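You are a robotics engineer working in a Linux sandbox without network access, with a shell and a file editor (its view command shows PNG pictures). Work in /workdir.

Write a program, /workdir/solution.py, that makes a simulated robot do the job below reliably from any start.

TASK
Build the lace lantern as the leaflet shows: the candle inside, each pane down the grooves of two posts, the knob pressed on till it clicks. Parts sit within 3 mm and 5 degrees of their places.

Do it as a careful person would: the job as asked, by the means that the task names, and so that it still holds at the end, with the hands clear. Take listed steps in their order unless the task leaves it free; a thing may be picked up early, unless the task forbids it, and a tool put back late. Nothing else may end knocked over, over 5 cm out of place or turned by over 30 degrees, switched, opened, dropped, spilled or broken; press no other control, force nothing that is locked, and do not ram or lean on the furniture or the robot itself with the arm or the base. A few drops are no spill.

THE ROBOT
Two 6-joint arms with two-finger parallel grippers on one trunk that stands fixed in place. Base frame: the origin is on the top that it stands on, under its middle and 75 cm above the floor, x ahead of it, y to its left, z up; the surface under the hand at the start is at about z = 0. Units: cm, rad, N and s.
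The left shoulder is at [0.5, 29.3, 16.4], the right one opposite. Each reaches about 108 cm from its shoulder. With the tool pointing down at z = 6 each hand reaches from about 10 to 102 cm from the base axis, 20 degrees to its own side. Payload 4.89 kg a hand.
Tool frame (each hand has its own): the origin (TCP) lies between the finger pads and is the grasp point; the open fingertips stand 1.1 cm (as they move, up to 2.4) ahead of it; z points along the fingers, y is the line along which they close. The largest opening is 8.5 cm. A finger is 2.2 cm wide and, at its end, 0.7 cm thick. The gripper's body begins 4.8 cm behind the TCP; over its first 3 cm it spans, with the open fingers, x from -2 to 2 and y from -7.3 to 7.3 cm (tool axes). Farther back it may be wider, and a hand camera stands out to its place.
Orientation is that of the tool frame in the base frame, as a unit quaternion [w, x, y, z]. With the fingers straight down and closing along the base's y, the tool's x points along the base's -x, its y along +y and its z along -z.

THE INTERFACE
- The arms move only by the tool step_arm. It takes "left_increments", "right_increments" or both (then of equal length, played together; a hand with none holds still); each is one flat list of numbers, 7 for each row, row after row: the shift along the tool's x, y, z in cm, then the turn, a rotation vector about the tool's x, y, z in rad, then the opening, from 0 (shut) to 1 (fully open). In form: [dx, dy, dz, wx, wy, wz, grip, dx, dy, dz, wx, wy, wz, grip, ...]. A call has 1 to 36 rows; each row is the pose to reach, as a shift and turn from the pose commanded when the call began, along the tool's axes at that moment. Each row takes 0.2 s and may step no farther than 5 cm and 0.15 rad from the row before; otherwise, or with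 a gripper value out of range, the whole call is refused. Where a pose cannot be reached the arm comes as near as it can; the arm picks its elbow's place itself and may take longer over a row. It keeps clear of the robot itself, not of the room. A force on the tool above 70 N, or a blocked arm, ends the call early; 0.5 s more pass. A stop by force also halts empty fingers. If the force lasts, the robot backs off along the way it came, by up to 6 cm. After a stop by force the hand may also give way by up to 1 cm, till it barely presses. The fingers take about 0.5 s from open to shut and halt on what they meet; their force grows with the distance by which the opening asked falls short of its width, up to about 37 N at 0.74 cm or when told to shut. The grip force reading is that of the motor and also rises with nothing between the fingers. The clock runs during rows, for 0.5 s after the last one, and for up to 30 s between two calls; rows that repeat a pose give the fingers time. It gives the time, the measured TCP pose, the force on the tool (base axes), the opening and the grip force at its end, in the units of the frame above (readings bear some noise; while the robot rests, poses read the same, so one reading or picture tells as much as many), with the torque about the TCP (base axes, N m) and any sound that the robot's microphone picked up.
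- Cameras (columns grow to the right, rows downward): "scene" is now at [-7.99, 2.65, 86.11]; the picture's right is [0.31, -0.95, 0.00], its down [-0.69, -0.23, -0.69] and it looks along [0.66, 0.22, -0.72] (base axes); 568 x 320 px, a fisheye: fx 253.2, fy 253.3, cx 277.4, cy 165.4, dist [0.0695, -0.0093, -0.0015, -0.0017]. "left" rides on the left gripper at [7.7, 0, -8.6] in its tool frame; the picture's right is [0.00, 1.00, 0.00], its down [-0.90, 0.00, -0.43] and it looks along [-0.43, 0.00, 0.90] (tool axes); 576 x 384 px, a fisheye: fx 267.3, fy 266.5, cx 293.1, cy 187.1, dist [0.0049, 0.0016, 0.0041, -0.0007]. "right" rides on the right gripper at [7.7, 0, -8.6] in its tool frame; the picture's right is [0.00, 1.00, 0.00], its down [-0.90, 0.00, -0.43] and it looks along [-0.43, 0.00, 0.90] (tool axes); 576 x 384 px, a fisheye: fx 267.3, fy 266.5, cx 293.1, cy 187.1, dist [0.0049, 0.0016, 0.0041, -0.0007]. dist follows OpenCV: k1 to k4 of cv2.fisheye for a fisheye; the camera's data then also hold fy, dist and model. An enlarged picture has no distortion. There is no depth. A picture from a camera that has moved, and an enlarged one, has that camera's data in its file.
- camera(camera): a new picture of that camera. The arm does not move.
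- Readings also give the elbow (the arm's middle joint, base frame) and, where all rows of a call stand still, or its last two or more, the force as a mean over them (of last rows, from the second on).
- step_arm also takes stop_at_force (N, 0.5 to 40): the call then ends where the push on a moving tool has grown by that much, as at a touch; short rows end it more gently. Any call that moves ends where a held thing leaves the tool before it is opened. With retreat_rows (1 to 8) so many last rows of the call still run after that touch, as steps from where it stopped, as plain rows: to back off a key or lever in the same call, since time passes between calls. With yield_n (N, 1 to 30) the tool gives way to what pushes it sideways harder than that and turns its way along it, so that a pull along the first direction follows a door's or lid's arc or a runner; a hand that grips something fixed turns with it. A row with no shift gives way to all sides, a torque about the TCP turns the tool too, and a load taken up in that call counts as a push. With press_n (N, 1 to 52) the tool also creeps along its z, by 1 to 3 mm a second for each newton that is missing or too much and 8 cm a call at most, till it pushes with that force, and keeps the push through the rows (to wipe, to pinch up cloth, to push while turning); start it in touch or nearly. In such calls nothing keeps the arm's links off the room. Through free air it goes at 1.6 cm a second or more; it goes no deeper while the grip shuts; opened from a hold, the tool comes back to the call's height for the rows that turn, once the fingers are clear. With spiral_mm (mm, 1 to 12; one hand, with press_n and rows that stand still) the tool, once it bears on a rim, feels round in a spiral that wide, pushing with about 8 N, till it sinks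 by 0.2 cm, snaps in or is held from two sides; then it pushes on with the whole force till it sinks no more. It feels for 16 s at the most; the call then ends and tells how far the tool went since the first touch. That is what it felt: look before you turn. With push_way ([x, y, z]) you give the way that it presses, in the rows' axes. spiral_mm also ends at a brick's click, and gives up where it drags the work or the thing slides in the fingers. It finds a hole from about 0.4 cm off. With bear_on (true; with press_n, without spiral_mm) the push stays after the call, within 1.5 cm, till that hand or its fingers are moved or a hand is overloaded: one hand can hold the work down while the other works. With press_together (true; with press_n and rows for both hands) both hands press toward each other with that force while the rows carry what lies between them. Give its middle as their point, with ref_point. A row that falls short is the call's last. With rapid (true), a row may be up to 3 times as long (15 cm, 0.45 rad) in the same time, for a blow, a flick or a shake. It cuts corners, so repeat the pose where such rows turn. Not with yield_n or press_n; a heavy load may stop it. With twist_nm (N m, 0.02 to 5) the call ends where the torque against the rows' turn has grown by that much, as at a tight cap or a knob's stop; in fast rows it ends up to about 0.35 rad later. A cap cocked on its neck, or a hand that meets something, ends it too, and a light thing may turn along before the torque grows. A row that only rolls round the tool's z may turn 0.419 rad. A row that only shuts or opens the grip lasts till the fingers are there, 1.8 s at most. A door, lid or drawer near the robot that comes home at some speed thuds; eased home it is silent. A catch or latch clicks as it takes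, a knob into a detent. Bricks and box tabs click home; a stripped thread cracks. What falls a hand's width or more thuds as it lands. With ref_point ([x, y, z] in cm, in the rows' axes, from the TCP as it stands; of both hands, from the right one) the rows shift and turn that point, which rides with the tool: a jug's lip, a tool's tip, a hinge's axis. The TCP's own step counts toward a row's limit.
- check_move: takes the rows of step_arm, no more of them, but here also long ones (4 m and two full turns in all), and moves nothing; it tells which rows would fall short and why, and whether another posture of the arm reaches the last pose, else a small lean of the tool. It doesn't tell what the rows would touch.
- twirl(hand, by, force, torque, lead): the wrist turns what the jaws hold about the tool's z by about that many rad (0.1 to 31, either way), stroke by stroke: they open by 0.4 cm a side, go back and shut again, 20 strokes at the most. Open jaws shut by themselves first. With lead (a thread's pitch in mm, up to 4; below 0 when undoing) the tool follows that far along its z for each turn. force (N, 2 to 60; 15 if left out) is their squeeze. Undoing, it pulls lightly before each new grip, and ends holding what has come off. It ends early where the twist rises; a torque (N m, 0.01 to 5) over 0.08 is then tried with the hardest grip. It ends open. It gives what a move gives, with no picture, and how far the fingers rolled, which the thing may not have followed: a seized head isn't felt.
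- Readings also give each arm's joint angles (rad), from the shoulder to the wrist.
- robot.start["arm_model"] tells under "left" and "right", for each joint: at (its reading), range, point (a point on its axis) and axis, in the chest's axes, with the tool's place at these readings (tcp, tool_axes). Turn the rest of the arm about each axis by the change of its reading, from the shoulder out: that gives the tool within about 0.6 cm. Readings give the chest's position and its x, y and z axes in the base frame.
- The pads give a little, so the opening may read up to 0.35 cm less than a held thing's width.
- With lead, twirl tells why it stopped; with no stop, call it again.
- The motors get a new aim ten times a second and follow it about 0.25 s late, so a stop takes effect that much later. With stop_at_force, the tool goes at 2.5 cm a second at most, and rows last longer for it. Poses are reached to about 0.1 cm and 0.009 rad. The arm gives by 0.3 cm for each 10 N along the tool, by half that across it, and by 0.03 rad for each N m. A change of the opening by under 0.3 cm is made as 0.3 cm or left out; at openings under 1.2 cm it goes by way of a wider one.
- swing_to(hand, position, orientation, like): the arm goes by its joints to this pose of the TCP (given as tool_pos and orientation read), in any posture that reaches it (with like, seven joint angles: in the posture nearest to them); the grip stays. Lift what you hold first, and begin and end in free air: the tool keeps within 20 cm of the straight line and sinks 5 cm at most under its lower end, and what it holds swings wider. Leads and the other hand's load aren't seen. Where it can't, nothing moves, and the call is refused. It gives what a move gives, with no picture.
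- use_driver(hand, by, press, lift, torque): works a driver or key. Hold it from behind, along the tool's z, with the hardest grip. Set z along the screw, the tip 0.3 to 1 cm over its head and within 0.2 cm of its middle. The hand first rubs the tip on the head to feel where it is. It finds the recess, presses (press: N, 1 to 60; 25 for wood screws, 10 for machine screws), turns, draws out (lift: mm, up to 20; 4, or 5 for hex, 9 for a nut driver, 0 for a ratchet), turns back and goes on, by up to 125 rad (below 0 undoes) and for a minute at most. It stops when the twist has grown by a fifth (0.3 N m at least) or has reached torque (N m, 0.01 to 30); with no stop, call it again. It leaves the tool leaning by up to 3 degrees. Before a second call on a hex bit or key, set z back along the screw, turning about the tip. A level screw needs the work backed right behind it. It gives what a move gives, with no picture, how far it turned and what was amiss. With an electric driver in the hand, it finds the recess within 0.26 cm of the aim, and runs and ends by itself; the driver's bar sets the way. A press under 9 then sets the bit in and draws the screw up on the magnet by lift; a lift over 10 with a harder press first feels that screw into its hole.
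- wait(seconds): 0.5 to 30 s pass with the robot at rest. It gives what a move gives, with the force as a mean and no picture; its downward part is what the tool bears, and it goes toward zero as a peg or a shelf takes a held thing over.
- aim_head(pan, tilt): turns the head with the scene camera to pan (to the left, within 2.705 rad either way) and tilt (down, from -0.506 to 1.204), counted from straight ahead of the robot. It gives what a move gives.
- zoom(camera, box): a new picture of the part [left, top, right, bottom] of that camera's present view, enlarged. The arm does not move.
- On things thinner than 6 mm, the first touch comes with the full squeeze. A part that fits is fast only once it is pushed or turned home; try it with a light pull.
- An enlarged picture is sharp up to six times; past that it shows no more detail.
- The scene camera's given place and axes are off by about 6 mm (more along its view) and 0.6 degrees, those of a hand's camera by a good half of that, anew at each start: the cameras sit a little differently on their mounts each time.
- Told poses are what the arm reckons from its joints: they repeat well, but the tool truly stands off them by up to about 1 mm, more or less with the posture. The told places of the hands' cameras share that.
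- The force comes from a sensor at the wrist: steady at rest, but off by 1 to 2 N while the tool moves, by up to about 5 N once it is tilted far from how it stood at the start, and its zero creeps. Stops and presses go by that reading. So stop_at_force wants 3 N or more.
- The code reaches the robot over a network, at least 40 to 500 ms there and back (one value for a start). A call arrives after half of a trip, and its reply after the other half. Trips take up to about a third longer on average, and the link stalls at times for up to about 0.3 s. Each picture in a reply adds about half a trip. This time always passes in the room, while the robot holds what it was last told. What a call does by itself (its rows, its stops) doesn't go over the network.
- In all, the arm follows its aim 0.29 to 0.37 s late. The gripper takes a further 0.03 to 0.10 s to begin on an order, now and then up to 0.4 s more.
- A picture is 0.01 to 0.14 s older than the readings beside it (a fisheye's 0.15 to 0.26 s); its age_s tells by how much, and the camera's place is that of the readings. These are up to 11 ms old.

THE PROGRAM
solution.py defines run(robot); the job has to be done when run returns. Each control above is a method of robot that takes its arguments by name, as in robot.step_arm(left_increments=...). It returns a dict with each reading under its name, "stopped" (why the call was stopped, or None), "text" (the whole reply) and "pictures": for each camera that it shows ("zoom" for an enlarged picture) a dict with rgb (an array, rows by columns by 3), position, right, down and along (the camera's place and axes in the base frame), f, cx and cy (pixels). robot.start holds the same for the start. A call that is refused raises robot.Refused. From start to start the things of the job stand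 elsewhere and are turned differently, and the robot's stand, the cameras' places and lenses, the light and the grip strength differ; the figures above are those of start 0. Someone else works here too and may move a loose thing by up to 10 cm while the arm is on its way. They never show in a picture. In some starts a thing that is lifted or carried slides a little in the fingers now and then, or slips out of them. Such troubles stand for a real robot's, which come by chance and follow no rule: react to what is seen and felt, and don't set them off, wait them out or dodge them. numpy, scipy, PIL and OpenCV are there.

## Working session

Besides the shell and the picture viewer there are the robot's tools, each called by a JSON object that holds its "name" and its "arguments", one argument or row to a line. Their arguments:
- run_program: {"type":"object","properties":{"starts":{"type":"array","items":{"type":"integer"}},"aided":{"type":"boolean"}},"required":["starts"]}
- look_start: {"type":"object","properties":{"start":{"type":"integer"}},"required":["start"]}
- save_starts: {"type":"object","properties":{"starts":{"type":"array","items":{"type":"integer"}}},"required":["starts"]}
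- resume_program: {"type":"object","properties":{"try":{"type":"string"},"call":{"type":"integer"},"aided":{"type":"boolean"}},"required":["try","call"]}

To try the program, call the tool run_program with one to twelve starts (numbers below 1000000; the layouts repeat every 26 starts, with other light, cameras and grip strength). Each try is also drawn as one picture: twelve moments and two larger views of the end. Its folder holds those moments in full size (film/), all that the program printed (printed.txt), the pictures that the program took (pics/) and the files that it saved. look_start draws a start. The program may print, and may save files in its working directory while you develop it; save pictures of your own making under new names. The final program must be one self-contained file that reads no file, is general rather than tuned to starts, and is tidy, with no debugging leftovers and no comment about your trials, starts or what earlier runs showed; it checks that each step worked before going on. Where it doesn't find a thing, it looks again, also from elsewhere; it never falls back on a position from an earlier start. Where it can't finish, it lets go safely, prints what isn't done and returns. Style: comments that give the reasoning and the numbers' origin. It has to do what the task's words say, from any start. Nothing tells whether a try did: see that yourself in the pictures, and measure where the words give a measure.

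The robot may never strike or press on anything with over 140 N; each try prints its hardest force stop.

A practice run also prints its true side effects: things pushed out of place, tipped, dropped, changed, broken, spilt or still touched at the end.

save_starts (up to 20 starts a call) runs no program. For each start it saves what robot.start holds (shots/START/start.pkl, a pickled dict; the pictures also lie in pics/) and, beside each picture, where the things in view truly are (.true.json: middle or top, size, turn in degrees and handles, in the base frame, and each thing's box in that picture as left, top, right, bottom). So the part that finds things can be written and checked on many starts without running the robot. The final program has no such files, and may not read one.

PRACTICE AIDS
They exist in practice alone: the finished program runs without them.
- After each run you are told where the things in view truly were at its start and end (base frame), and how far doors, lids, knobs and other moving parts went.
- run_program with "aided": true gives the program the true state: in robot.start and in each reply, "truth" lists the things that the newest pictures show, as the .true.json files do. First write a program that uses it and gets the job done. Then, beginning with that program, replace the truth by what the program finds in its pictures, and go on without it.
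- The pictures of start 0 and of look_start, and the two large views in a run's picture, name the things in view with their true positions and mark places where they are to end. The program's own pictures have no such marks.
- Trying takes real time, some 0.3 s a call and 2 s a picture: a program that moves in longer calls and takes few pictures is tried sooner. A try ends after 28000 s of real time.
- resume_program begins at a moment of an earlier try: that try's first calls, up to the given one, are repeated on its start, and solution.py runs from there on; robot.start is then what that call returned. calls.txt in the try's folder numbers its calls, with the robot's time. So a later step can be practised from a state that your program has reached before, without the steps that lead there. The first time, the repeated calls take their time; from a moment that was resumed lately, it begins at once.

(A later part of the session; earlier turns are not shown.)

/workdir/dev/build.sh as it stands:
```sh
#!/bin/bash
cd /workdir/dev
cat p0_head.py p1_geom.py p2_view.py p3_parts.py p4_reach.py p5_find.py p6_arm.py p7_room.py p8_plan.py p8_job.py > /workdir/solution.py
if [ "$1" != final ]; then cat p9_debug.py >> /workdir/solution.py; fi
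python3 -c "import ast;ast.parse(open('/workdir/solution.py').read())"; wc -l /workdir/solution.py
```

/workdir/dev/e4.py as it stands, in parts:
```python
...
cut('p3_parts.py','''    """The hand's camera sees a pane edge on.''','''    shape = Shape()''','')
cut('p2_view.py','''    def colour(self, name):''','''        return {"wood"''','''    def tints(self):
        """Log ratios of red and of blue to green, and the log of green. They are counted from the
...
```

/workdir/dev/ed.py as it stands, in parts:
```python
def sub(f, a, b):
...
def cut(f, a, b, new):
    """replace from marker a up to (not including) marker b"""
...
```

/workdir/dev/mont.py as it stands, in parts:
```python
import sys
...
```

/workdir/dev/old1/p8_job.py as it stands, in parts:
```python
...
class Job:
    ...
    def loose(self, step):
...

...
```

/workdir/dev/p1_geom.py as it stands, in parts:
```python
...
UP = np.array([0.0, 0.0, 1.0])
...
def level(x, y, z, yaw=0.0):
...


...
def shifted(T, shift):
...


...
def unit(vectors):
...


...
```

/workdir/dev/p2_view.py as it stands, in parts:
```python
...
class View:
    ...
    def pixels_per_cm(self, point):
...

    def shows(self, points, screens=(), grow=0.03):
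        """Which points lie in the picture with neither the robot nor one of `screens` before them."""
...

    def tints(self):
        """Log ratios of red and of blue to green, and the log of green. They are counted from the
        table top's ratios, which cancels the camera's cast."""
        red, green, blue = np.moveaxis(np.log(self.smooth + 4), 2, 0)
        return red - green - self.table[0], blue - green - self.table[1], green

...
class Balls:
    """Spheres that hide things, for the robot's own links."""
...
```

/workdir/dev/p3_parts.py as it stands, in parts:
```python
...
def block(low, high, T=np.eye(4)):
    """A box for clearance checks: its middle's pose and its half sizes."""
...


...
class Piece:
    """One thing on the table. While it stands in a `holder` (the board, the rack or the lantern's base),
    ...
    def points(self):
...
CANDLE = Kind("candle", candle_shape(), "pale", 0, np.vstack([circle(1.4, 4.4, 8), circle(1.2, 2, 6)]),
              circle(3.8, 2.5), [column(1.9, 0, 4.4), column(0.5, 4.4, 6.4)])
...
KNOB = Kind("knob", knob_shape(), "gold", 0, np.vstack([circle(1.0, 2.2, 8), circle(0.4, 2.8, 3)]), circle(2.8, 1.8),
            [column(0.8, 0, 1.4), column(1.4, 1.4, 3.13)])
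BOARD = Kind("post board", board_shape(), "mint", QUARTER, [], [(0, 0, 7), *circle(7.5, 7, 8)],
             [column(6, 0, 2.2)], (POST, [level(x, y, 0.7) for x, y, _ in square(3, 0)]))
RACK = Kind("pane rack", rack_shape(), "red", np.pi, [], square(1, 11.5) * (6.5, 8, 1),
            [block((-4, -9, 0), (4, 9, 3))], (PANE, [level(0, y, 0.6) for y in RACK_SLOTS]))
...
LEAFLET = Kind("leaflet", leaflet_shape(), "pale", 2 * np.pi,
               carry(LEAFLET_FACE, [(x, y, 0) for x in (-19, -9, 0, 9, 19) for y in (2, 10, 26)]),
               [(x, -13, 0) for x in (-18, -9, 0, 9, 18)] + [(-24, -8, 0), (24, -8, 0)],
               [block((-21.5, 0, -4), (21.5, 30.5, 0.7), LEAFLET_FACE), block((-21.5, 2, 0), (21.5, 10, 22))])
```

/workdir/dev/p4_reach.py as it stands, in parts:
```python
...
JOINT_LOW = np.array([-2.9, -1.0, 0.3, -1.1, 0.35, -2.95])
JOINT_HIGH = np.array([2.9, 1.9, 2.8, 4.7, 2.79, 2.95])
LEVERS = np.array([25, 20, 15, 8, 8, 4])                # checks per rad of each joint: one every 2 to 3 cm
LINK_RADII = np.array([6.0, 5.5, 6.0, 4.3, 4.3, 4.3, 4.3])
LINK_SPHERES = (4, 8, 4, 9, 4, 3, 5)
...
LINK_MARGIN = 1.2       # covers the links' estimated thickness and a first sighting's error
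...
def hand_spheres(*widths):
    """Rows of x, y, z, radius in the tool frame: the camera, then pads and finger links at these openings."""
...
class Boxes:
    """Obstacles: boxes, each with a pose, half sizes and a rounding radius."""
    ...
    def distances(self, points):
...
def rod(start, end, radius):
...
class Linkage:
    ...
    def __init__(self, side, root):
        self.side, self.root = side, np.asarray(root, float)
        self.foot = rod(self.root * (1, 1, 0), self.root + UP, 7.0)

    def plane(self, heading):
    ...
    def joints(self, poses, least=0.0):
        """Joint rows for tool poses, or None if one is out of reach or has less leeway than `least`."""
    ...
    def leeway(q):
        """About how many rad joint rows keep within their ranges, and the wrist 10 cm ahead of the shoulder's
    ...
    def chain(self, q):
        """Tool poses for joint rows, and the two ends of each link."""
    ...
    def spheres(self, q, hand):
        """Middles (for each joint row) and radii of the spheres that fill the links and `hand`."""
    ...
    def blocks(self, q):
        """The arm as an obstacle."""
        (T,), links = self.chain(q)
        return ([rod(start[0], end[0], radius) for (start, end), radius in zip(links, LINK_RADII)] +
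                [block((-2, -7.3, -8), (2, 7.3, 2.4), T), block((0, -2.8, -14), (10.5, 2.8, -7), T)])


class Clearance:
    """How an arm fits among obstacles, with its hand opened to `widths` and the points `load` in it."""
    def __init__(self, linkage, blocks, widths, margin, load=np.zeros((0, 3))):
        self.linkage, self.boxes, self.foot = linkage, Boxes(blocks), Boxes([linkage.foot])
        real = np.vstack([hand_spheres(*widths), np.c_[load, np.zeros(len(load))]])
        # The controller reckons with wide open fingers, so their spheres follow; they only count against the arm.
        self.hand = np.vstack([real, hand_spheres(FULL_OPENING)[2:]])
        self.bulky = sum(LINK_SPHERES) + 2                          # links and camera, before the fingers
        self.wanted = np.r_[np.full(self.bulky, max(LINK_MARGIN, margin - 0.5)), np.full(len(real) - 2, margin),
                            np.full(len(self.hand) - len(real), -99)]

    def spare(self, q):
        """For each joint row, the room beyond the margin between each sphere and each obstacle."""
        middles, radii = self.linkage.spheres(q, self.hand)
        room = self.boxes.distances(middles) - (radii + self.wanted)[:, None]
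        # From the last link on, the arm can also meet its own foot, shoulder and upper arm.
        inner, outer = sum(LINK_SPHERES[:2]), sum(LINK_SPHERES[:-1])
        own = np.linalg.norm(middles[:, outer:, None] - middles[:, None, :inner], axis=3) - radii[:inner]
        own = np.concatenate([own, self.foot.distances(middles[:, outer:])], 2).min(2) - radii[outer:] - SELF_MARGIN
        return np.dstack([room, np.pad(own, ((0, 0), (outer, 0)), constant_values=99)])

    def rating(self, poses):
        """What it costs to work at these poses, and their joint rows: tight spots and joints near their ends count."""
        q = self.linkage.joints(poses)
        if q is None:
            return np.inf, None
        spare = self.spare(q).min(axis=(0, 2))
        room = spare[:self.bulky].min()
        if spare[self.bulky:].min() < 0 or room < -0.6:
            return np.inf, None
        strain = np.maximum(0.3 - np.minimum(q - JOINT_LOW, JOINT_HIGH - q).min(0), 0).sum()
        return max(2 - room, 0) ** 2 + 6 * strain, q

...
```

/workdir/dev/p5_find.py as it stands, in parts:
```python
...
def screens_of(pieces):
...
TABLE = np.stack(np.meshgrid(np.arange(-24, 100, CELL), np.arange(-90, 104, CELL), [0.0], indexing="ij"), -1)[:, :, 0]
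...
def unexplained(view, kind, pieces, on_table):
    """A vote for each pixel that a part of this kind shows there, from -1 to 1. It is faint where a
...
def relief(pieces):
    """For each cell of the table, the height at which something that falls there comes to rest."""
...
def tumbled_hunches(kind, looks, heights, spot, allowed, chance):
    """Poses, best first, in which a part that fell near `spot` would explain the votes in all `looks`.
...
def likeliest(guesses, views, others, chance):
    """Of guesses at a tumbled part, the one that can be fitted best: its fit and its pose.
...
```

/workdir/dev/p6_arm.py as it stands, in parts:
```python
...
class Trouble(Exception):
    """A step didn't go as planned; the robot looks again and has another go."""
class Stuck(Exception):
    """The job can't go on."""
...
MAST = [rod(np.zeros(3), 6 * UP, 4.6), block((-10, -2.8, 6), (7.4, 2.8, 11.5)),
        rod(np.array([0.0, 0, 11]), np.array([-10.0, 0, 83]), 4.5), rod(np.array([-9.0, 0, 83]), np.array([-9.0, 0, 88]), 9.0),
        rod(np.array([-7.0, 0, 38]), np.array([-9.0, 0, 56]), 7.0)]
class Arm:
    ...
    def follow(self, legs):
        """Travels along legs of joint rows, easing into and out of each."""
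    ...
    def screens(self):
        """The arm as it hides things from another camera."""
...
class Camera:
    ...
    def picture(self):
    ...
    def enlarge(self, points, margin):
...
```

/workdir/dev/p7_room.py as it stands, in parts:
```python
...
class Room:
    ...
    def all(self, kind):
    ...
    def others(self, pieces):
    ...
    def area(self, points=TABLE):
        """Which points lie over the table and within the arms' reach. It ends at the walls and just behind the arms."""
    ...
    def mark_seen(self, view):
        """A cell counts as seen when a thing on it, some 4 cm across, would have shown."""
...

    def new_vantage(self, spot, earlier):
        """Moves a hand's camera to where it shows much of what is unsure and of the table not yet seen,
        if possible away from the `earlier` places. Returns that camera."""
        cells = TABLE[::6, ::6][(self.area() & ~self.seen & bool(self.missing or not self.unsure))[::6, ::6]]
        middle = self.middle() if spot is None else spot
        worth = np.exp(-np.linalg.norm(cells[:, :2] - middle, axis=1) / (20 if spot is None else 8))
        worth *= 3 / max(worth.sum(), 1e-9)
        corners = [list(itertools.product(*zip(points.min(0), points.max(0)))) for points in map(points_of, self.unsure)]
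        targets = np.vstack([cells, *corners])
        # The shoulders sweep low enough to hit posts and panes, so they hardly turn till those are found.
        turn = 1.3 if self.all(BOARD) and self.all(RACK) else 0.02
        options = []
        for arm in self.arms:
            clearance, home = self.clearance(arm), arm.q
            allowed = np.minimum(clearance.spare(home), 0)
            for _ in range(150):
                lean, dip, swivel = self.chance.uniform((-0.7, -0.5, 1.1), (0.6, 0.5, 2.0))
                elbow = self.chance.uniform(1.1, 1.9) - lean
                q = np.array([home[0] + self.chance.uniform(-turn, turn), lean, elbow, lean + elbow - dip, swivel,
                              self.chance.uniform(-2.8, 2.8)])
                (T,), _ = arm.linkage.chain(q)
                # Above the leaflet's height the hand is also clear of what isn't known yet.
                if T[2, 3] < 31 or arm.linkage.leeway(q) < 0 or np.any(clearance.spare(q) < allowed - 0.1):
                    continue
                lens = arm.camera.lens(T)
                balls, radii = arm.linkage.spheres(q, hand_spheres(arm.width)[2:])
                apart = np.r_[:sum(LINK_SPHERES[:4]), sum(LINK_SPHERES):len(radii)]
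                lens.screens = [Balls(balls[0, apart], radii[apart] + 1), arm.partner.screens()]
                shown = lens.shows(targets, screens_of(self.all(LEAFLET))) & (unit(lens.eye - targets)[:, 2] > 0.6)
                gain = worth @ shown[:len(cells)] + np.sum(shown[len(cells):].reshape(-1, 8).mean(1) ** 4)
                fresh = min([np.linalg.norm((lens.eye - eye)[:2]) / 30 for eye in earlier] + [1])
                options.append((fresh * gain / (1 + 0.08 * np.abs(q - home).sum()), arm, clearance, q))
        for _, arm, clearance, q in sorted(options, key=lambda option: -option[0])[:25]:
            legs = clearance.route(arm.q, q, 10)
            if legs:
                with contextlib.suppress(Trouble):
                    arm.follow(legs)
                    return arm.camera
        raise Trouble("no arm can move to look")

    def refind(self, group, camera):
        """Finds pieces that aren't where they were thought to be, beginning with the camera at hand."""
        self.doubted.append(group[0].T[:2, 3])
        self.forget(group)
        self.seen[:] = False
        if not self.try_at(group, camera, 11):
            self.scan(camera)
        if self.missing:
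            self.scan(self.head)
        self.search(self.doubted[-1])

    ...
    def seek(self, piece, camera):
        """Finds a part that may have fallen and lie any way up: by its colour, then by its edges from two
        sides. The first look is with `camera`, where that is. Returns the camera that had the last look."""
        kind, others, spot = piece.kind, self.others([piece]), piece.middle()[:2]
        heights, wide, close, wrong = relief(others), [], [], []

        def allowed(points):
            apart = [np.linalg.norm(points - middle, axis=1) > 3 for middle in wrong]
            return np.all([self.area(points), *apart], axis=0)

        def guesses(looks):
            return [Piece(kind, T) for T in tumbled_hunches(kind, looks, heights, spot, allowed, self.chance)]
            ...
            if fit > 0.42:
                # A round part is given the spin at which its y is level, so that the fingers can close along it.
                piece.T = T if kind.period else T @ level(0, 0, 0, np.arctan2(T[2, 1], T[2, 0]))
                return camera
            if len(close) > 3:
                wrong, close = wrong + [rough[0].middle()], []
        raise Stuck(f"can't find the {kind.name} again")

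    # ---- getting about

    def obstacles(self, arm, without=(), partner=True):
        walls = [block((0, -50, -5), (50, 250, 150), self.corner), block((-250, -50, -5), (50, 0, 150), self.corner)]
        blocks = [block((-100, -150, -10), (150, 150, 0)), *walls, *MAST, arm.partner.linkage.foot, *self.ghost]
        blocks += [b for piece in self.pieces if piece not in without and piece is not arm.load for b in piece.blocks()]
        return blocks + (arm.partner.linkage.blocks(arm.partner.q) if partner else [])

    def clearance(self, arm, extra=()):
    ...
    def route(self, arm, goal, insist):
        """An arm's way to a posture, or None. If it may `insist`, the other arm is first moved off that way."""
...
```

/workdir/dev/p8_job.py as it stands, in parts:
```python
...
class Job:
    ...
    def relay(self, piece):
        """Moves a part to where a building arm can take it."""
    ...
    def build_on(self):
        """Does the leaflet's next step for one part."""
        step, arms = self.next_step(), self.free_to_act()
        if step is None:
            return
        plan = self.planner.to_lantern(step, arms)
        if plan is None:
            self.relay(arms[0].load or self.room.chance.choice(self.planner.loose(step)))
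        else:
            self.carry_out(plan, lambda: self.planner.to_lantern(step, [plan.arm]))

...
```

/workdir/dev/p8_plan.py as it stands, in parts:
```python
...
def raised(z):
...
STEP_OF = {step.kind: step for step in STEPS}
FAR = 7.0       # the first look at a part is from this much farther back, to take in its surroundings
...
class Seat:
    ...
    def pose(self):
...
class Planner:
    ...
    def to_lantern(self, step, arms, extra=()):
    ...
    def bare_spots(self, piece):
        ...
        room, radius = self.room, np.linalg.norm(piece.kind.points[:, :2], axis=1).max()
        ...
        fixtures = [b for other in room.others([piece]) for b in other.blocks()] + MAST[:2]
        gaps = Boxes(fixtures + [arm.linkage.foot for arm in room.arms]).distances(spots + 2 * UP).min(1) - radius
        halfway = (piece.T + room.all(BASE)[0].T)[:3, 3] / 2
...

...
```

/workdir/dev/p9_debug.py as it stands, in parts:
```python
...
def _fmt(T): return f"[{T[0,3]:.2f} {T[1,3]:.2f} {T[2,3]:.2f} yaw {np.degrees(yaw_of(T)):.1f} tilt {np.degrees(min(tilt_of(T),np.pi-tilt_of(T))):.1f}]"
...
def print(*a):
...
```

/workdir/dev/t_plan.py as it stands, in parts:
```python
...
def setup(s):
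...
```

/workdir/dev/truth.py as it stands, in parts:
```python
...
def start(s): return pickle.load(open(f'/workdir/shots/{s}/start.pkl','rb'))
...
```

View /workdir/pics/m1.png

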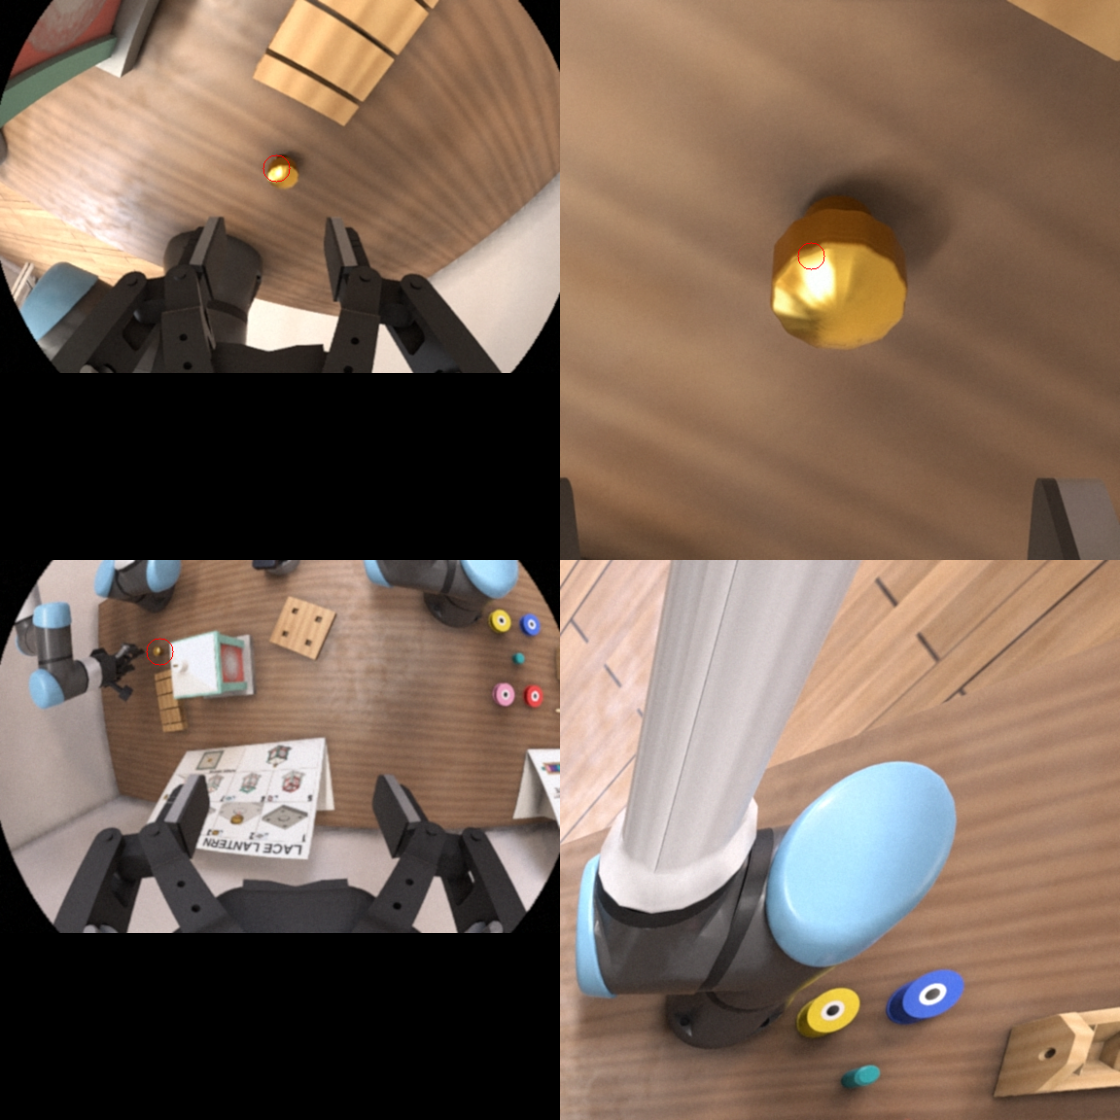

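```bash
cd /workdir/dev; cat ed.py; cat > e1.py <<'E'
from ed import *
cut('p7_room.py','    def new_vantage(self, spot, earlier):','    def refind(self','''    def new_vantage(self, spot, earlier):
        """Moves a hand's camera to where it shows much of what is unsure and of the table not yet seen."""
        cells = TABLE[::6, ::6][(self.area() & ~self.seen & bool(self.missing or not self.unsure))[::6, ::6]]
        middle = self.middle() if spot is None else spot
        worth = np.exp(-np.linalg.norm(cells[:, :2] - middle, axis=1) / (20 if spot is None else 8))
        worth *= 3 / max(worth.sum(), 1e-9)
        corners = [list(itertools.product(*zip(points.min(0), points.max(0)))) for points in map(points_of, self.unsure)]
        targets = np.vstack([cells, *corners])

        def gain(lens):
            shown = lens.overlooks(targets, screens_of(self.all(LEAFLET)))
            return worth @ shown[:len(cells)] + np.sum(shown[len(cells):].reshape(-1, 8).mean(1) ** 4)

        return self.move_to_look(gain, earlier)

    def move_to_look(self, gain, earlier):
        """Moves a hand's camera to where `gain` rates its view well, if possible away from the `earlier`
        places. Returns that camera."""
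        # The shoulders sweep low enough to hit posts and panes, so they hardly turn till those are found.
        turn = 1.3 if self.all(BOARD) and self.all(RACK) else 0.02
        options = []
        for arm in self.arms:
            clearance, home = self.clearance(arm), arm.q
            allowed = np.minimum(clearance.spare(home), 0)
            for _ in range(150):
                lean, dip, swivel = self.chance.uniform((-0.7, -0.5, 1.1), (0.6, 0.5, 2.0))
                elbow = self.chance.uniform(1.1, 1.9) - lean
                q = np.array([home[0] + self.chance.uniform(-turn, turn), lean, elbow, lean + elbow - dip, swivel,
                              self.chance.uniform(-2.8, 2.8)])
                (T,), _ = arm.linkage.chain(q)
                # Above the leaflet's height the hand is also clear of what isn't known yet.
                if T[2, 3] < 31 or arm.linkage.leeway(q) < 0 or np.any(clearance.spare(q) < allowed - 0.1):
                    continue
                lens = arm.camera.lens(T)
                balls, radii = arm.linkage.spheres(q, hand_spheres(arm.width)[2:])
                apart = np.r_[:sum(LINK_SPHERES[:4]), sum(LINK_SPHERES):len(radii)]
                lens.screens = [Balls(balls[0, apart], radii[apart] + 1), arm.partner.screens()]
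                fresh = min([np.linalg.norm((lens.eye - eye)[:2]) / 30 for eye in earlier] + [1])
                options.append((fresh * gain(lens) / (1 + 0.08 * np.abs(q - home).sum()), arm, clearance, q))
        for _, arm, clearance, q in sorted(options, key=lambda option: -option[0])[:25]:
            legs = clearance.route(arm.q, q, 10)
            if legs:
                with contextlib.suppress(Trouble):
                    arm.follow(legs)
                    return arm.camera
        raise Trouble("no arm can move to look")

''')
cut('p7_room.py','        kind, others, spot = piece.kind, self.others([piece]), piece.middle()[:2]','    # ---- getting about','''        kind, others, origin = piece.kind, self.others([piece]), piece.middle()[:2]
        heights, hunch, checks, eyes, close, wrong = relief(others), None, 0, [], [], []

        def guesses(views, spot, radius):
            def allowed(points):
                near, *false = (np.linalg.norm(points[:, :2] - place, axis=1) for place in (spot, *wrong))
                return np.all([self.area(points), near < radius, *(gap > 4 for gap in false)], axis=0)

            looks = [(view, unexplained(view, kind, others, self.area)) for view in views]
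            return [Piece(kind, T) for T in tumbled_hunches(kind, looks, heights, spot, allowed, self.chance)]

        def gain(lens):
            return lens.overlooks(hunch.points(), screens_of(others)).mean() ** 2 * lens.pixels_per_cm(hunch.middle())

        for look in range(18):
            self.seen &= look % 5 > 0
            if look:
                camera = self.move_to_look(gain, eyes[-2:]) if hunch else self.new_vantage(origin, eyes[-2:])
            view = camera.picture()
            eyes.append(view.eye)
            # It is sought ever farther from where it fell; while a hunch is being checked, only near that.
            found = guesses([view], hunch.middle()[:2], 8) if hunch else guesses([view], origin, 30 + 5 * look)
            hunch = found[0] if found else hunch
            if not hunch:
                self.mark_seen(view)
                continue
            close.append(camera.enlarge(hunch.points(), 3))
            close = [view for view in close if view.shows(hunch.points()).mean() > 0.6][-2:]
            better = guesses(close, hunch.middle()[:2], 8) if len(close) > 1 else []
            fit, T = likeliest(better, close, others, self.chance) if better else (0, None)
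            print(f"   seek {kind.name} close {len(close)} fit {fit:.2f} {_fmt(hunch.T)} {T is not None and _fmt(T)}")
            # Other things of its colour fit by up to 0.38; a middling fit may be the part in a wrong pose.
            checks += 1
            if fit > (0.5 if checks < 3 else 0.42):
                # A round part is given the spin at which its y is level, so that the fingers can close along it.
                piece.T = T if kind.period else T @ level(0, 0, 0, np.arctan2(T[2, 1], T[2, 0]))
                return camera
            if checks > 3:
                wrong.append(hunch.middle()[:2])
                hunch, checks, close = None, 0, []
        raise Stuck(f"can't find the {kind.name} again")

''')
sub('p2_view.py','''    def tints(self):''','''    def overlooks(self, points, screens):
        """Which points show, and from more than 37 degrees above; a flatter view gives distances poorly."""
        return self.shows(points, screens) & (unit(self.eye - points)[:, 2] > 0.6)

    def tints(self):''')
sub('p4_reach.py','''        # From the last link on, the arm can also meet its own foot, shoulder and upper arm.
        inner, outer = sum(LINK_SPHERES[:2]), sum(LINK_SPHERES[:-1])''','''        # From the last link on, the arm can also meet itself, from its foot to its forearm.
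        inner, outer = sum(LINK_SPHERES[:4]), sum(LINK_SPHERES[:-1])''')
sub('p4_reach.py','JOINT_HIGH = np.array([2.9, 1.9, 2.8,','JOINT_HIGH = np.array([2.9, 1.9, 2.75,')
sub('p8_job.py','''        plan = self.planner.to_lantern(step, arms)
        if plan is None:
            self.relay(arms[0].load or self.room.chance.choice(self.planner.loose(step)))''','''        plan, load = self.planner.to_lantern(step, arms), arms[0].load
        # Where deliveries keep failing with one hold, the part is put down to be taken afresh.
        failures = sum(failed.grasp is arms[0].grasp for failed in self.planner.failed)
        if plan is None or load and failures in (2, 4) and self.planner.relay(load, arms):
            self.relay(load or self.room.chance.choice(self.planner.loose(step)))''')
E
python3 e1.py; grep -h "CHECK\|STOP" ../runs/03[0-3]*/log.txt ../runs/029*/log.txt | cut -c14-260 | sed 's/[0-9.]\+/#/g' | sort | uniq -c | sort -rn | head -20
```

```text
def sub(f, a, b):
    f='/workdir/dev/'+f; s=open(f).read(); assert s.count(a)==1, (f,a,s.count(a)); open(f,'w').write(s.replace(a,b))
def cut(f, a, b, new):
    """replace from marker a up to (not including) marker b"""
    f='/workdir/dev/'+f; s=open(f).read(); assert s.count(a)==1,(f,a,s.count(a)); i=s.index(a); j=s.index(b,i+1) if b else len(s); open(f,'w').write(s[:i]+new+s[j:])
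      5  CHECK right hand would fall short: row #, #, #, #, #, # (row #: the arm would meet the robot's body; short by # cm and # rad; no clear posture reaches the last pose from here; it does with the tool turned by [#, -#, -#] r
      2  STOP stopped in row # (left hand): the held thing left the tool; the commanded pose is now the measured one
      2  CHECK right hand would fall short: row # (row #: the arm would meet the robot's body; short by # cm and # rad; no clear posture reaches the last pose from here; it does with the tool turned by [#, #, #] rad about the base axes)
      1 STOP stopped in row # (right hand): the held thing left the tool; the commanded pose is now the measured one
      1 CHECK right hand would fall short: row #, #, #, #, #, #, #, #, #, #, #, #, #, #, #, #, #, #, #, # (row #: the arm would meet the other arm; short by # cm and # rad; another posture of the arm reaches the last pose)
      1 CHECK right hand would fall short: row #, # (row #: the arm would meet the other arm; short by # cm and # rad; another posture of the arm reaches the last pose)
      1  STOP stopped in row # (right hand): the held thing left the tool; the commanded pose is now the measured one
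      1  CHECK right hand would fall short: row #, #, #, #, #, #, #, #, #, #, #, #, #, #, #, #, #, #, #, #, #, #, #, #, #, # (row #: the arm would meet the other arm; short by # cm and # rad; another posture of the arm reaches the l
      1  CHECK right hand would fall short: row #, #, #, #, #, #, #, #, #, #, #, # (row #: the arm would meet the other arm; short by # cm and # rad; another posture of the arm reaches the last pose)
      1  CHECK right hand would fall short: row #, # (row #: the arm would meet the robot's body; short by # cm and # rad; no clear posture reaches the last pose from here; it does with the tool turned by [#, #, #] rad about the base a
```

```bash
cd /workdir/dev; cat > e2.py <<'E'
from ed import *
sub('p4_reach.py','''        """The arm as an obstacle."""
        (T,), links = self.chain(q)
        return ([rod(start[0], end[0], radius) for (start, end), radius in zip(links, LINK_RADII)] +
                [block((-2, -7.3, -8), (2, 7.3, 2.4), T), block((0, -2.8, -14), (10.5, 2.8, -7), T)])''','''        """The arm as an obstacle to its partner, with the extra room that the controller wants between them."""
        (T,), links = self.chain(q)
        hand = block((-2, -7.3, -8), (2, 7.3, 2.4), T), block((0, -2.8, -14), (10.5, 2.8, -7), T)
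        return ([rod(start[0], end[0], radius + LINK_MARGIN) for (start, end), radius in zip(links, LINK_RADII)] +
                [(*box, LINK_MARGIN) for box in hand])''')
sub('p4_reach.py','''        self.foot = rod(self.root * (1, 1, 0), self.root + UP, 7.0)
''','''        self.feet = [rod(at * (1, 1, 0), at + UP, 7.0) for at in (self.root, self.root * (1, -1, 1))]     # of both arms
''')
sub('p4_reach.py','self.linkage, self.boxes, self.foot = linkage, Boxes(blocks), Boxes([linkage.foot])','self.linkage, self.boxes, self.feet = linkage, Boxes(blocks), Boxes(linkage.feet)')
sub('p4_reach.py','self.foot.distances','self.feet.distances')
sub('p4_reach.py','the arm can also meet itself, from its foot to its forearm.','the arm can also meet the feet, and itself as far as its forearm.')
sub('p7_room.py','*MAST, arm.partner.linkage.foot, *self.ghost]','*MAST, arm.linkage.feet[1], *self.ghost]')
sub('p8_plan.py','Boxes(fixtures + [arm.linkage.foot for arm in room.arms])','Boxes(fixtures + room.arms[0].linkage.feet)')
E
python3 e2.py; ./build.sh; grep -n "\.foot" p*.py; cat lib.py | head -40; (python3 t_plan.py 0 1 2 3 4 5 6 7 8 9 10 11 12 > tp1.txt 2>&1 &) ; python3 t_plan.py 13 14 15 16 17 18 19 20 21 22 23 24 25 > tp2.txt 2>&1; sleep 20; cat tp1.txt tp2.txt
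```

```text
2566 /workdir/solution.py
import os
for _p in ('p1_geom','p2_view','p3_parts','p4_reach','p5_find','p6_arm','p7_room','p8_plan','p8_job'):
    if os.path.exists(f'/workdir/dev/{_p}.py'): exec(compile(open(f'/workdir/dev/{_p}.py').read(),_p,'exec'))
from truth import things,start
from util import *
import time
np.set_printoptions(precision=3,suppress=True,linewidth=170)
NAMES={'lantern base':BASE,'candle cup':CUP,'flameless candle':CANDLE,'corner post':POST,'lace pane':PANE,'top frame':FRAME,'lantern roof':ROOF,'roof knob':KNOB,'leaflet':LEAFLET,'pane rack':RACK,'post board':BOARD}
def true_pieces(T):
    P=[Piece(NAMES[t['name']],level(*t['centre'][:2],t['foot_top_z'][0],np.radians(t['yaw']))) for t in T if t['name'] in NAMES]
    for h,k in ((RACK,PANE),(BOARD,POST)):
        parts=[p for p in P if p.kind is k]
        if not any(p.kind is h for p in P): P.append(Piece(h,level(*np.mean([p.T[:2,3] for p in parts],0),0,yaw_of(parts[0].T))))
        H=[q for q in P if q.kind is h][0]
        for p in parts: p.holder=H; p.place=inverse(H.T)@p.T
    return P
0 lr cuR0.25 caR0.25 poR poR poR poR paR paR paR paR frR roR knR 3s
1 lr cuR0.25 caR poR poR poR poR paR paR paR paR frR roR knL 4s
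2 lr cuR caR poR poR poR poR paR paR paR paR frR roR knR0.25 4s
3 l cuL0.25 caL0.25 poL poL poL0.25 poL0.25 paL paL paL0.25 paL0.50 frL roL0.25 knL 2s
4 lr cuR0.25 caR poR poR poR poL paL paL paL paL frL roR knR0.25 3s
5 lr cuR caR poR poR poR poR paR paR paR paR frR roR knR 4s
6 l cuL0.50 caL poL poL poL poL paL paL paL paL frL knL0.25 | roof [ 30.1 -59. ] -> right [26.  27.5] lean 0.00 4s
7 lr cuR0.25 caR poR poR poR poR paR paR paR paR frR roR knL 4s
8 l cuL caL poL poL poL poL paL paL paL paL frL roL0.50 knL0.25 2s
9 lr cuR0.25 caR poR poR poR poR paR paR paR paL0.50 frL roR knR0.50 3s
10 lr cuR0.25 caR poR poR poR poR paR paR paR paL frL roR knR 4s
11 lr cuR0.25 caR poR poR poR poR paR paR paL paL frL roL knL0.25 4s
12 l cuL caL0.25 poL poL poL poL0.25 paL paL paL paL frL roL0.25 knL 2s
13 lr cuR0.25 caL poL poL poL poL paL paL paL paL frL roL0.25 knL 4s
14 lr cuR caR0.25 poR poR poR poR paR paR paR paR frR roR knR0.25 4s
15 l cuL caL poL poL poL poL0.25 paL paL paL paL frL roL0.50 | knob [ 16.6 -38.3] -> NONE 2s
16 lr cuR0.25 caR0.25 poR poR poR poR paR paR paR paR frR roR knR 4s
17 lr cuR caR poR poR poR poR paR paR paR paR frR roR knR0.50 4s
18 lr cuR0.25 caL poL poL poL poL paL paL paL paL frL roR knR0.50 4s
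19 lr cuR caR0.25 poR poR poR poL paL paL paL paL frL roL knL0.50 4s
20 lr cuR caR poR poR poR poR paR paR paR paR frR roR knR 4s
21 lr cuR0.25 caL poL poL poL poR paR paR paR paR frR roR knR 4s
22 l cuL caL poL poL poL poL paL paL paL paL frL roL0.50 knL0.80 2s
23 lr cuR caR poR poR poR poR paR paR paR paR frR roR knR0.25 3s
24 lr cuL caL0.25 poL poL poL poL paL paL paL paL frL roR knR0.25 4s
25 lr cuR0.25 poR poR poR poR paR paR paR paR frR roR knR | candle [16.5 37.4] -> NONE 4s
```

```bash
cd /workdir/dev; cat > t_tmp.py <<'E'
exec(open('/workdir/dev/t_plan.py').read().split("if __name__")[0])
for s,kind in ((15,KNOB),(25,CANDLE),(9,CANDLE),(22,KNOB)):
    J,R=setup(s); piece=R.all(kind)[0]; step=STEP_OF[kind]; print(s,piece.T[:2,3])
    for arm in R.arms:
        C=Clearance(arm.linkage,R.obstacles(arm,[piece],partner=False),[step.width,step.opening],0.08); out=[]
        for g in step.upright:
            T=piece.T@g.T; q=arm.linkage.joints([T@raised(-g.back-FAR),T@raised(-g.back),T,shifted(T,step.rise*UP)],-0.06)
            if q is None: continue
            sp=C.spare(q); 
            if sp[:,C.bulky:,:-1].min()<0 or sp[:,:C.bulky,:-1].min()<-0.6: continue
            m,r=arm.linkage.spheres(q,C.hand); o=32
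            d=np.linalg.norm(m[:,o:,None]-m[:,None,:25],axis=3)-r[:25]-r[o:,None]
            f=C.feet.distances(m[:,o:])-r[o:,None]
            out.append((min(d.min(),f.min()),g.lean,d[...,:12].min(),d[...,12:].min(),f[...,0].min(),f[...,1].min(),arm.linkage.leeway(q)))
        for o in sorted(out,reverse=True)[:5]: print('  ',arm.name,np.round(o,2))
E
python3 t_tmp.py; for r in ../runs/0[23][0-9]_start*; do n=${r##*start}; m=$((n%26)); if [ $m = 15 -o $m = 25 -o $m = 9 ]; then echo $r $m $(grep -c "out of reach" $r/log.txt) $(grep "out of reach" $r/log.txt | head -1| cut -c1-230); fi; done
```

```text
15 [ 16.6 -38.3]
   left [ 2.62 -0.5  38.73  6.74 66.4   2.62  0.57]
   left [ 2.56  0.8  37.28  6.2  66.42  2.56  0.46]
   left [ 2.56 -0.8  37.28  6.2  66.42  2.56  0.46]
   left [ 0.66  0.8  28.92  6.43 47.4   0.66  0.46]
   left [ 0.66 -0.8  28.92  6.43 47.4   0.66  0.6 ]
   right [ 2.56  0.8   3.14  7.28  2.56 66.44  0.13]
   right [ 2.56 -0.8   5.56  7.28  2.56 66.44  0.03]
   right [ 2.13 -0.5   2.13  7.37  2.63 66.42 -0.01]
   right [ 0.68  0.8   4.29  3.15  0.68 47.41  0.03]
   right [ 0.68 -0.8   4.46  6.1   0.68 47.41  0.03]
25 [16.5 37.4]
   left [ 2.44  0.8   4.02  5.81  2.44 59.52  0.13]
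   left [ 2.44 -0.8   4.96  6.8   2.44 59.52  0.12]
   left [ 1.05  0.8   4.26  3.46  1.05 47.01  0.06]
   left [ 1.05 -0.8   4.26  6.18  1.05 47.01  0.06]
   left [-0.38  0.8  -0.38  7.46  0.95 68.24  0.1 ]
   right [ 2.6  -0.5  36.16  6.7  61.54  2.6   0.73]
   right [ 2.55 -0.5  38.76  6.74 65.55  2.55  0.55]
   right [ 2.44  0.8  35.42  6.08 59.52  2.44  0.42]
   right [ 2.44 -0.8  35.42  6.08 59.52  2.44  0.42]
   right [ 2.39  0.8  36.55  6.21 65.58  2.39  0.44]
9 [ 7.9 27.5]
   left [ 5.38 -0.5   5.38  7.22  5.7  41.68  0.06]
   left [ 5.35 -0.5   5.35  7.43  5.66 43.79  0.07]
   left [ 3.92 -0.5   4.09  6.73  3.92 45.95 -0.01]
   left [ 3.73  0.5   4.09  4.78  3.73 47.55 -0.01]
   left [ 3.28  0.5   3.31  6.37  3.28 43.17  0.06]
   right [ 5.87 -0.25 33.42  7.64 46.83  5.87  1.01]
   right [ 5.83 -0.25 34.08  7.46 48.23  5.83  1.03]
   right [ 5.66 -0.5  30.95  7.   43.79  5.66  0.79]
   right [ 3.86 -0.5  34.44  6.7  50.49  3.86  0.73]
   right [ 3.75  0.5  34.44  6.7  50.49  3.75  0.73]
22 [ 46.5 -51.6]
   left [ 7.65  0.5  35.78  7.65 73.91 22.91 -0.05]
   left [ 7.65 -0.5  35.78  7.65 73.91 22.91  0.07]
   right [ 7.65  0.5  27.2   7.65 30.51 90.93  0.75]
   right [ 7.63  0.25 25.6   7.63 27.54 88.09  0.57]
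   right [ 7.62  0.   27.31  7.62 30.33 88.21  0.25]
   right [ 7.62  0.   27.31  7.62 28.26 90.69  0.39]
   right [ 7.62  0.   26.91  7.62 29.54 87.41  0.39]
../runs/020_start9 9 0
../runs/021_start9 9
../runs/022_start15 15 0
../runs/023_start15 15 0
../runs/023_start25 25 0
../runs/025_start15 15 0
../runs/025_start25 25 1 89.0 c73 EXTRA {'right hand out of reach, approached as far as the arm can': "row 2 (row 2: the arm would meet the robot's body; short by 1.0 cm and 0.0 rad)"}
../runs/025_start35 9 0
../runs/026_start25 25 1 102.0 c89 EXTRA {'right hand out of reach, approached as far as the arm can': "row 2 (row 2: the arm would meet the robot's body; short by 0.9 cm and 0.0 rad)"}
../runs/026_start41 15 0
../runs/027_start51 25 1 137.4 c90 EXTRA {'right hand out of reach, approached as far as the arm can': "row 2 (row 2: the arm would meet the robot's body; short by 1.0 cm and 0.0 rad)"}
../runs/028_start61 9 1 91.6 c73 EXTRA {'right hand out of reach, approached as far as the arm can': "row 11 (row 11: the arm would meet the robot's body; short by 0.4 cm and 0.0 rad)"}
../runs/028_start67 15 0
../runs/028_start77 25 1 94.4 c78 EXTRA {'right hand out of reach, approached as far as the arm can': "row 2 (row 2: the arm would meet the robot's body; short by 0.8 cm and 0.0 rad)"}
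../runs/030_start87 9 2 101.3 c82 EXTRA {'right hand out of reach, approached as far as the arm can': "row 11 (row 11: the arm would meet the robot's body; short by 0.5 cm and 0.0 rad)"}
../runs/030_start93 15 0
../runs/033_start103 25 1 101.8 c81 EXTRA {'right hand out of reach, approached as far as the arm can': "row 1 (row 1: the arm would meet the robot's body; short by 0.7 cm and 0.0 rad)"}grep: ../runs/021_start9/log.txt: No such file or directory
grep: ../runs/021_start9/log.txt: No such file or directory
```

```bash
cd /workdir/dev; cat > e3.py <<'E'
from ed import *
sub('p4_reach.py','''        spare = self.spare(q).min(axis=(0, 2))
        room = spare[:self.bulky].min()
        if spare[self.bulky:].min() < 0 or room < -0.6:
            return np.inf, None''','''        spare = self.spare(q).min(axis=0)
        room, own = spare[:self.bulky, :-1].min(), spare[:, -1].min()
        # The links' thickness is only estimated, so their margins may be eaten into where nothing else will do.
        if spare[self.bulky:, :-1].min() < 0 or room < -0.6 or own < -0.9:
            return np.inf, None''')
sub('p4_reach.py','return max(2 - room, 0) ** 2 + 6 * strain, q','return max(2 - room, 0) ** 2 + 10 * max(0.5 - own, 0) ** 2 + 6 * strain, q')
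E
python3 e3.py; (python3 t_plan.py 0 1 2 3 4 5 6 7 8 9 10 11 12 > tp1.txt 2>&1 &) ; python3 t_plan.py 13 14 15 16 17 18 19 20 21 22 23 24 25 > tp2.txt 2>&1; sleep 15; cat tp1.txt tp2.txt | cut -c1-130; grep -n "STATE pane\|e_held\|touched pane\|Trying" ../runs/033_start103/log.txt | cut -c1-190 | head -24
```

```text
0 lr cuR0.25 caR0.25 poR poR poR poR paR paR paR paR frR roR knR 3s
1 lr cuR0.25 caR poR poR poR poR paR paR paR paR frR roR knL 4s
2 lr cuR caR poR poR poR poR paR paR paR paR frR roR knR0.25 4s
3 l cuL0.25 caL0.25 poL poL poL0.25 poL0.25 paL paL paL0.25 paL0.50 frL roL0.25 knL 2s
4 lr cuR0.25 caR poR poR poR poL paL paL paL paL frL roR knR0.25 3s
5 lr cuR caR poR poR poR poR paR paR paR paR frR roR knR 3s
6 l cuL0.50 caL poL poL poL poL paL paL paL paL frL knL0.25 | roof [ 30.1 -59. ] -> right [26.  27.5] lean 0.00 4s
7 lr cuR0.25 caR poR poR poR poR paR paR paR paR frR roR knL 3s
8 l cuL caL poL poL poL poL paL paL paL paL frL roL0.50 knL0.25 2s
9 lr cuR0.25 caR poR poR poR poR paR paR paR paL0.50 frL roR knR0.50 3s
10 lr cuR0.25 caR poR poR poR poR paR paR paR paL frL roR knR 4s
11 lr cuR0.25 caR poR poR poR poR paR paR paL paL frL roL knL0.25 3s
12 l cuL caL0.25 poL poL poL poL0.25 paL paL paL paL frL roL0.25 knL 2s
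13 lr cuR0.25 caL poL poL poL poL paL paL paL paL frL roL0.25 knL 4s
14 lr cuR caR0.25 poR poR poR poR paR paR paR paR frR roR knR0.25 4s
15 l cuL caL poL poL poL poL0.25 paL paL paL paL frL roL0.50 knL0.80 2s
16 lr cuR0.25 caR0.25 poR poR poR poR paR paR paR paR frR roR knR 4s
17 lr cuR caR poR poR poR poR paR paR paR paR frR roR knR0.50 3s
18 lr cuR0.25 caL poL poL poL poL paL paL paL paL frL roR knR0.50 4s
19 lr cuR caR0.25 poR poR poR poL paL paL paL paL frL roL knL0.50 4s
20 lr cuR caR poR poR poR poR paR paR paR paR frR roR knR 4s
21 lr cuR0.25 caL poL poL poL poR paR paR paR paR frR roR knR 4s
22 l cuL caL poL poL poL poL paL paL paL paL frL roL0.50 knL0.80 2s
23 lr cuR caR poR poR poR poR paR paR paR paR frR roR knR0.25 3s
24 lr cuL caL0.25 poL poL poL poL paL paL paL paL frL roR knR0.25 3s
25 lr cuR0.25 caR0.50 poR poR poR poR paR paR paR paR frR roR knR 3s
61:  71.8 c59   e_held#29 p38 cupx1 fit 0.64 col 0.84 d [ 0.04 -0.04  0.05] [ 0. -2. -0.] -> [23.55 -3.98 6.07 yaw 41.1 tilt 0.2]
63:  75.4 c62   e_held#31 p39 cupx1 fit 0.69 col 0.78 d [ 0.03 -0.01  0.02] [-0.  0. -0.] -> [23.52 -4.05 3.10 yaw 41.1 tilt 0.1]
74: 101.8 c81 Trying again: the right arm stopped short (None).
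77: 105.9 c84   e_held#37 p43 candlex1 fit 0.67 col 0.16 d [0.02 0.01 0.11] [ 0. -1.  0.] -> [23.31 -4.12 7.75 yaw 11.1 tilt 0.4]
79: 109.5 c87   e_held#39 p44 candlex1 fit 0.68 col 0.04 d [-0.01 -0.    0.03] [ 0. -0.  0.] -> [23.36 -4.29 4.76 yaw 11.1 tilt 0.4]
94: 138.6 c107   e_held#45 p48 postx1 fit 0.69 col 0.80 d [ 0.01 -0.02  0.06] [-3. -1.  4.] -> [27.60 1.80 6.13 yaw -169.3 tilt 0.1]
96: 142.2 c110   e_held#47 p49 postx1 fit 0.68 col 0.80 d [-0.01  0.    0.01] [-1.  1. -1.] -> [27.57 1.80 3.23 yaw -168.8 tilt 0.1]
110: 170.1 c128   e_held#53 p53 postx1 fit 0.68 col 0.80 d [ 0.01 -0.02  0.06] [-3.  3. -5.] -> [19.27 -10.39 6.07 yaw 11.3 tilt 0.2]
112: 173.8 c131   e_held#55 p54 postx1 fit 0.70 col 0.80 d [-0.01 -0.    0.02] [ 1.  0. -3.] -> [19.38 -10.37 3.13 yaw 11.1 tilt 0.2]
125: 204.4 c151   e_held#61 p58 postx1 fit 0.70 col 0.80 d [-0.01 -0.    0.04] [ 1. -1. -5.] -> [17.44 -0.17 6.11 yaw -78.4 tilt 0.2]
127: 208.1 c154   e_held#63 p59 postx1 fit 0.66 col 0.80 d [ 0.01 -0.02  0.01] [ 0.  1. -3.] -> [17.44 -0.09 3.14 yaw -78.7 tilt 0.3]
139: 240.7 c174   e_held#69 p63 postx1 fit 0.64 col 0.60 d [ 0.05 -0.02  0.09] [-1.  2.  6.] -> [29.55 -8.26 6.09 yaw 100.8 tilt 0.2]
141: 244.4 c177   e_held#71 p64 postx1 fit 0.70 col 0.60 d [ 0.02 -0.01  0.01] [-1.  3.  2.] -> [29.49 -8.21 3.19 yaw 100.7 tilt 0.3]
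147: 253.1 c182 STATE pane
152: 274.0 c195   e_held#77 p68 panex1 fit 0.61 col 0.78 d [-0.04 -0.01  0.01] [-0. -6.  1.] -> [18.31 -5.22 18.91 yaw 101.0 tilt 0.5]
154: 278.3 c198   e_held#79 p69 panex1 fit 0.62 col 0.78 d [ 0.01 -0.01  0.03] [0. 9. 0.] -> [18.25 -5.07 15.86 yaw 100.9 tilt 0.5]
156: 291.9 c202    touched pane proud 0.00 aside (0, 0) force [-0.6 -0.1  0.8]
160: 295.3 c205 STATE pane
165: 317.3 c218   e_held#85 p73 panex1 fit 0.67 col 0.78 d [ 0.11 -0.04 -0.02] [ 1.  3. -1.] -> [28.49 -3.32 18.93 yaw 101.2 tilt 0.4]
167: 321.8 c221   e_held#87 p74 panex1 fit 0.67 col 0.78 d [-0.03 -0.   -0.02] [ 1. -3. -0.] -> [28.67 -3.20 15.94 yaw 101.2 tilt 0.2]
169: 335.2 c225    touched pane proud 0.06 aside (0, 0) force [-0.4 -0.3  1.3]
173: 338.6 c228 STATE pane
178: 357.2 c241   e_held#93 p78 panex1 fit 0.48 col 0.87 d [ 0.07 -0.01  3.57] [  -0. -144.   -7.] -> [25.34 -9.14 15.47 yaw 11.3 tilt 8.4]
179: 357.2 c241 Trying again: the pane has turned in the fingers.
```

```bash
cd /workdir/dev; sed -n 173,200p ../runs/033_start103/log.txt | cut -c1-200; ./L.sh 033_start103 3 420 93 94 96 >/dev/null 2>&1; cat L.sh
```

```text
 338.6 c228 STATE pane
 338.6 c228 fetch pane right [7.79 -12.36 11.09 yaw -108.1 tilt 2.7]
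 341.8 c231   anding#91 p76 pane rackx3 fit 0.67 col 0.65 d [-0.04  0.   -0.19] [ 0.  0. -1.] -> [13.04 -17.00 -0.19 yaw 72.1 tilt 0.0]
 345.8 c234   stored#92 p77 panex1 fit 0.66 col 0.67 d [-0.13  0.07 -0.  ] [10. -5.  0.] -> [7.37 -12.15 0.62 yaw 72.0 tilt 2.6]
 353.4 c238 deliver pane right to base width 0.28 [24.51 -9.32 12.68 yaw -168.9 tilt 0.0]
 357.2 c241   e_held#93 p78 panex1 fit 0.48 col 0.87 d [ 0.07 -0.01  3.57] [  -0. -144.   -7.] -> [25.34 -9.14 15.47 yaw 11.3 tilt 8.4]
 357.2 c241 Trying again: the pane has turned in the fingers.
 357.2 c241 STATE pane
 357.2 c241 deliver pane right to base width 0.28 [23.71 1.13 16.16 yaw -169.3 tilt 8.2]
 360.1 c244   e_held#94 p79 panex1 fit 0.58 col 0.86 d [-0.15  0.01  0.24] [-0. -0.  2.] -> [22.51 0.83 18.65 yaw 11.2 tilt 0.3]
 360.1 c244   low_up#95 p79 basex9 fit 0.66 col 0.59 d [-0.05 -0.02  0.  ] [ 0.  0. -1.] -> [23.46 -4.25 0.00 yaw 11.0 tilt 0.0]
 364.3 c247   e_held#96 p80 panex1 fit 0.58 col 0.88 d [ 0.05 -0.02 -0.  ] [ 1.  5. -2.] -> [22.43 0.85 15.88 yaw 10.9 tilt 0.1]
 364.3 c247   low_up#97 p80 basex9 fit 0.66 col 0.71 d [-0.03 -0.03  0.  ] [0. 0. 1.] -> [23.44 -4.29 0.00 yaw 11.1 tilt 0.0]
 371.0 c250    touched pane proud 10.87 aside (0, 0) force [-0.8  0.2 -0.2]
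 373.2 c252   e_held#98 p81 panex1 fit 0.41 col 0.78 d [-0.65 -0.04  0.78] [  0. -65.   7.] -> [23.36 0.92 15.09 yaw 10.5 tilt 3.7]
 373.2 c252   low_up#99 p81 basex9 fit 0.62 col 0.66 d [0.04 0.01 0.  ] [0. 0. 1.] -> [23.47 -4.27 0.00 yaw 11.1 tilt 0.0]
 387.5 c256    touched pane proud -0.40 aside (0, 0) force [-1.2  0.8  2. ]
 390.9 c259   low_up#100 p82 basex10 fit 0.45 col 0.58 d [0.   0.01 0.  ] [ 0.  0. -4.] -> [23.47 -4.26 0.00 yaw 10.9 tilt 0.0]
 390.9 c259   low_up#101 p82 panex1 fit 0.20 col 0.22 d [-0.    0.01 -0.01] [ -1.   0. -12.] -> [22.49 0.84 2.19 yaw 10.3 tilt 0.1]
 390.9 c259    confirm pane fit 0.20 True col 0.22
 390.9 c259 Trying again: the pane doesn't show in its place.
 394.4 c263   low_up#102 p83 basex10 fit 0.45 col 0.74 d [ 0.04 -0.    0.  ] [0. 0. 1.] -> [23.51 -4.26 0.00 yaw 11.0 tilt 0.0]
 394.4 c263   low_up#103 p83 panex1 fit 0.17 col 0.22 d [ 0.   -0.01 -0.  ] [ 3.  0. -2.] -> [22.53 0.85 2.20 yaw 10.9 tilt 0.1]
 394.4 c263    confirm pane fit 0.17 True col 0.22
 394.4 c265    seek pane close 1 fit 0.00 [25.01 -1.44 2.70 yaw -0.1 tilt 24.2] False
 399.4 c269    seek pane close 2 fit 0.38 [20.74 -1.08 3.66 yaw 172.9 tilt 76.1] [20.79 -0.21 0.69 yaw -16.9 tilt 19.2]
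 404.9 c273    seek pane close 3 fit 0.21 [14.18 2.21 4.53 yaw 41.6 tilt 77.3] [16.39 2.68 0.56 yaw -149.2 tilt 13.6]
 410.7 c277    seek pane close 4 fit 0.62 [22.36 -0.45 7.90 yaw 119.7 tilt 70.9] [20.04 0.09 6.10 yaw -18.4 tilt 59.3]
#!/bin/bash
# L.sh run cols size n n n
d=$(ls -d /workdir/runs/$1*); c=$2; s=$3; shift 3
python3 /workdir/dev/mont.py m1 $c $s 0 $(for n in "$@"; do printf "$d/L%03d.jpg " $n; done)
```

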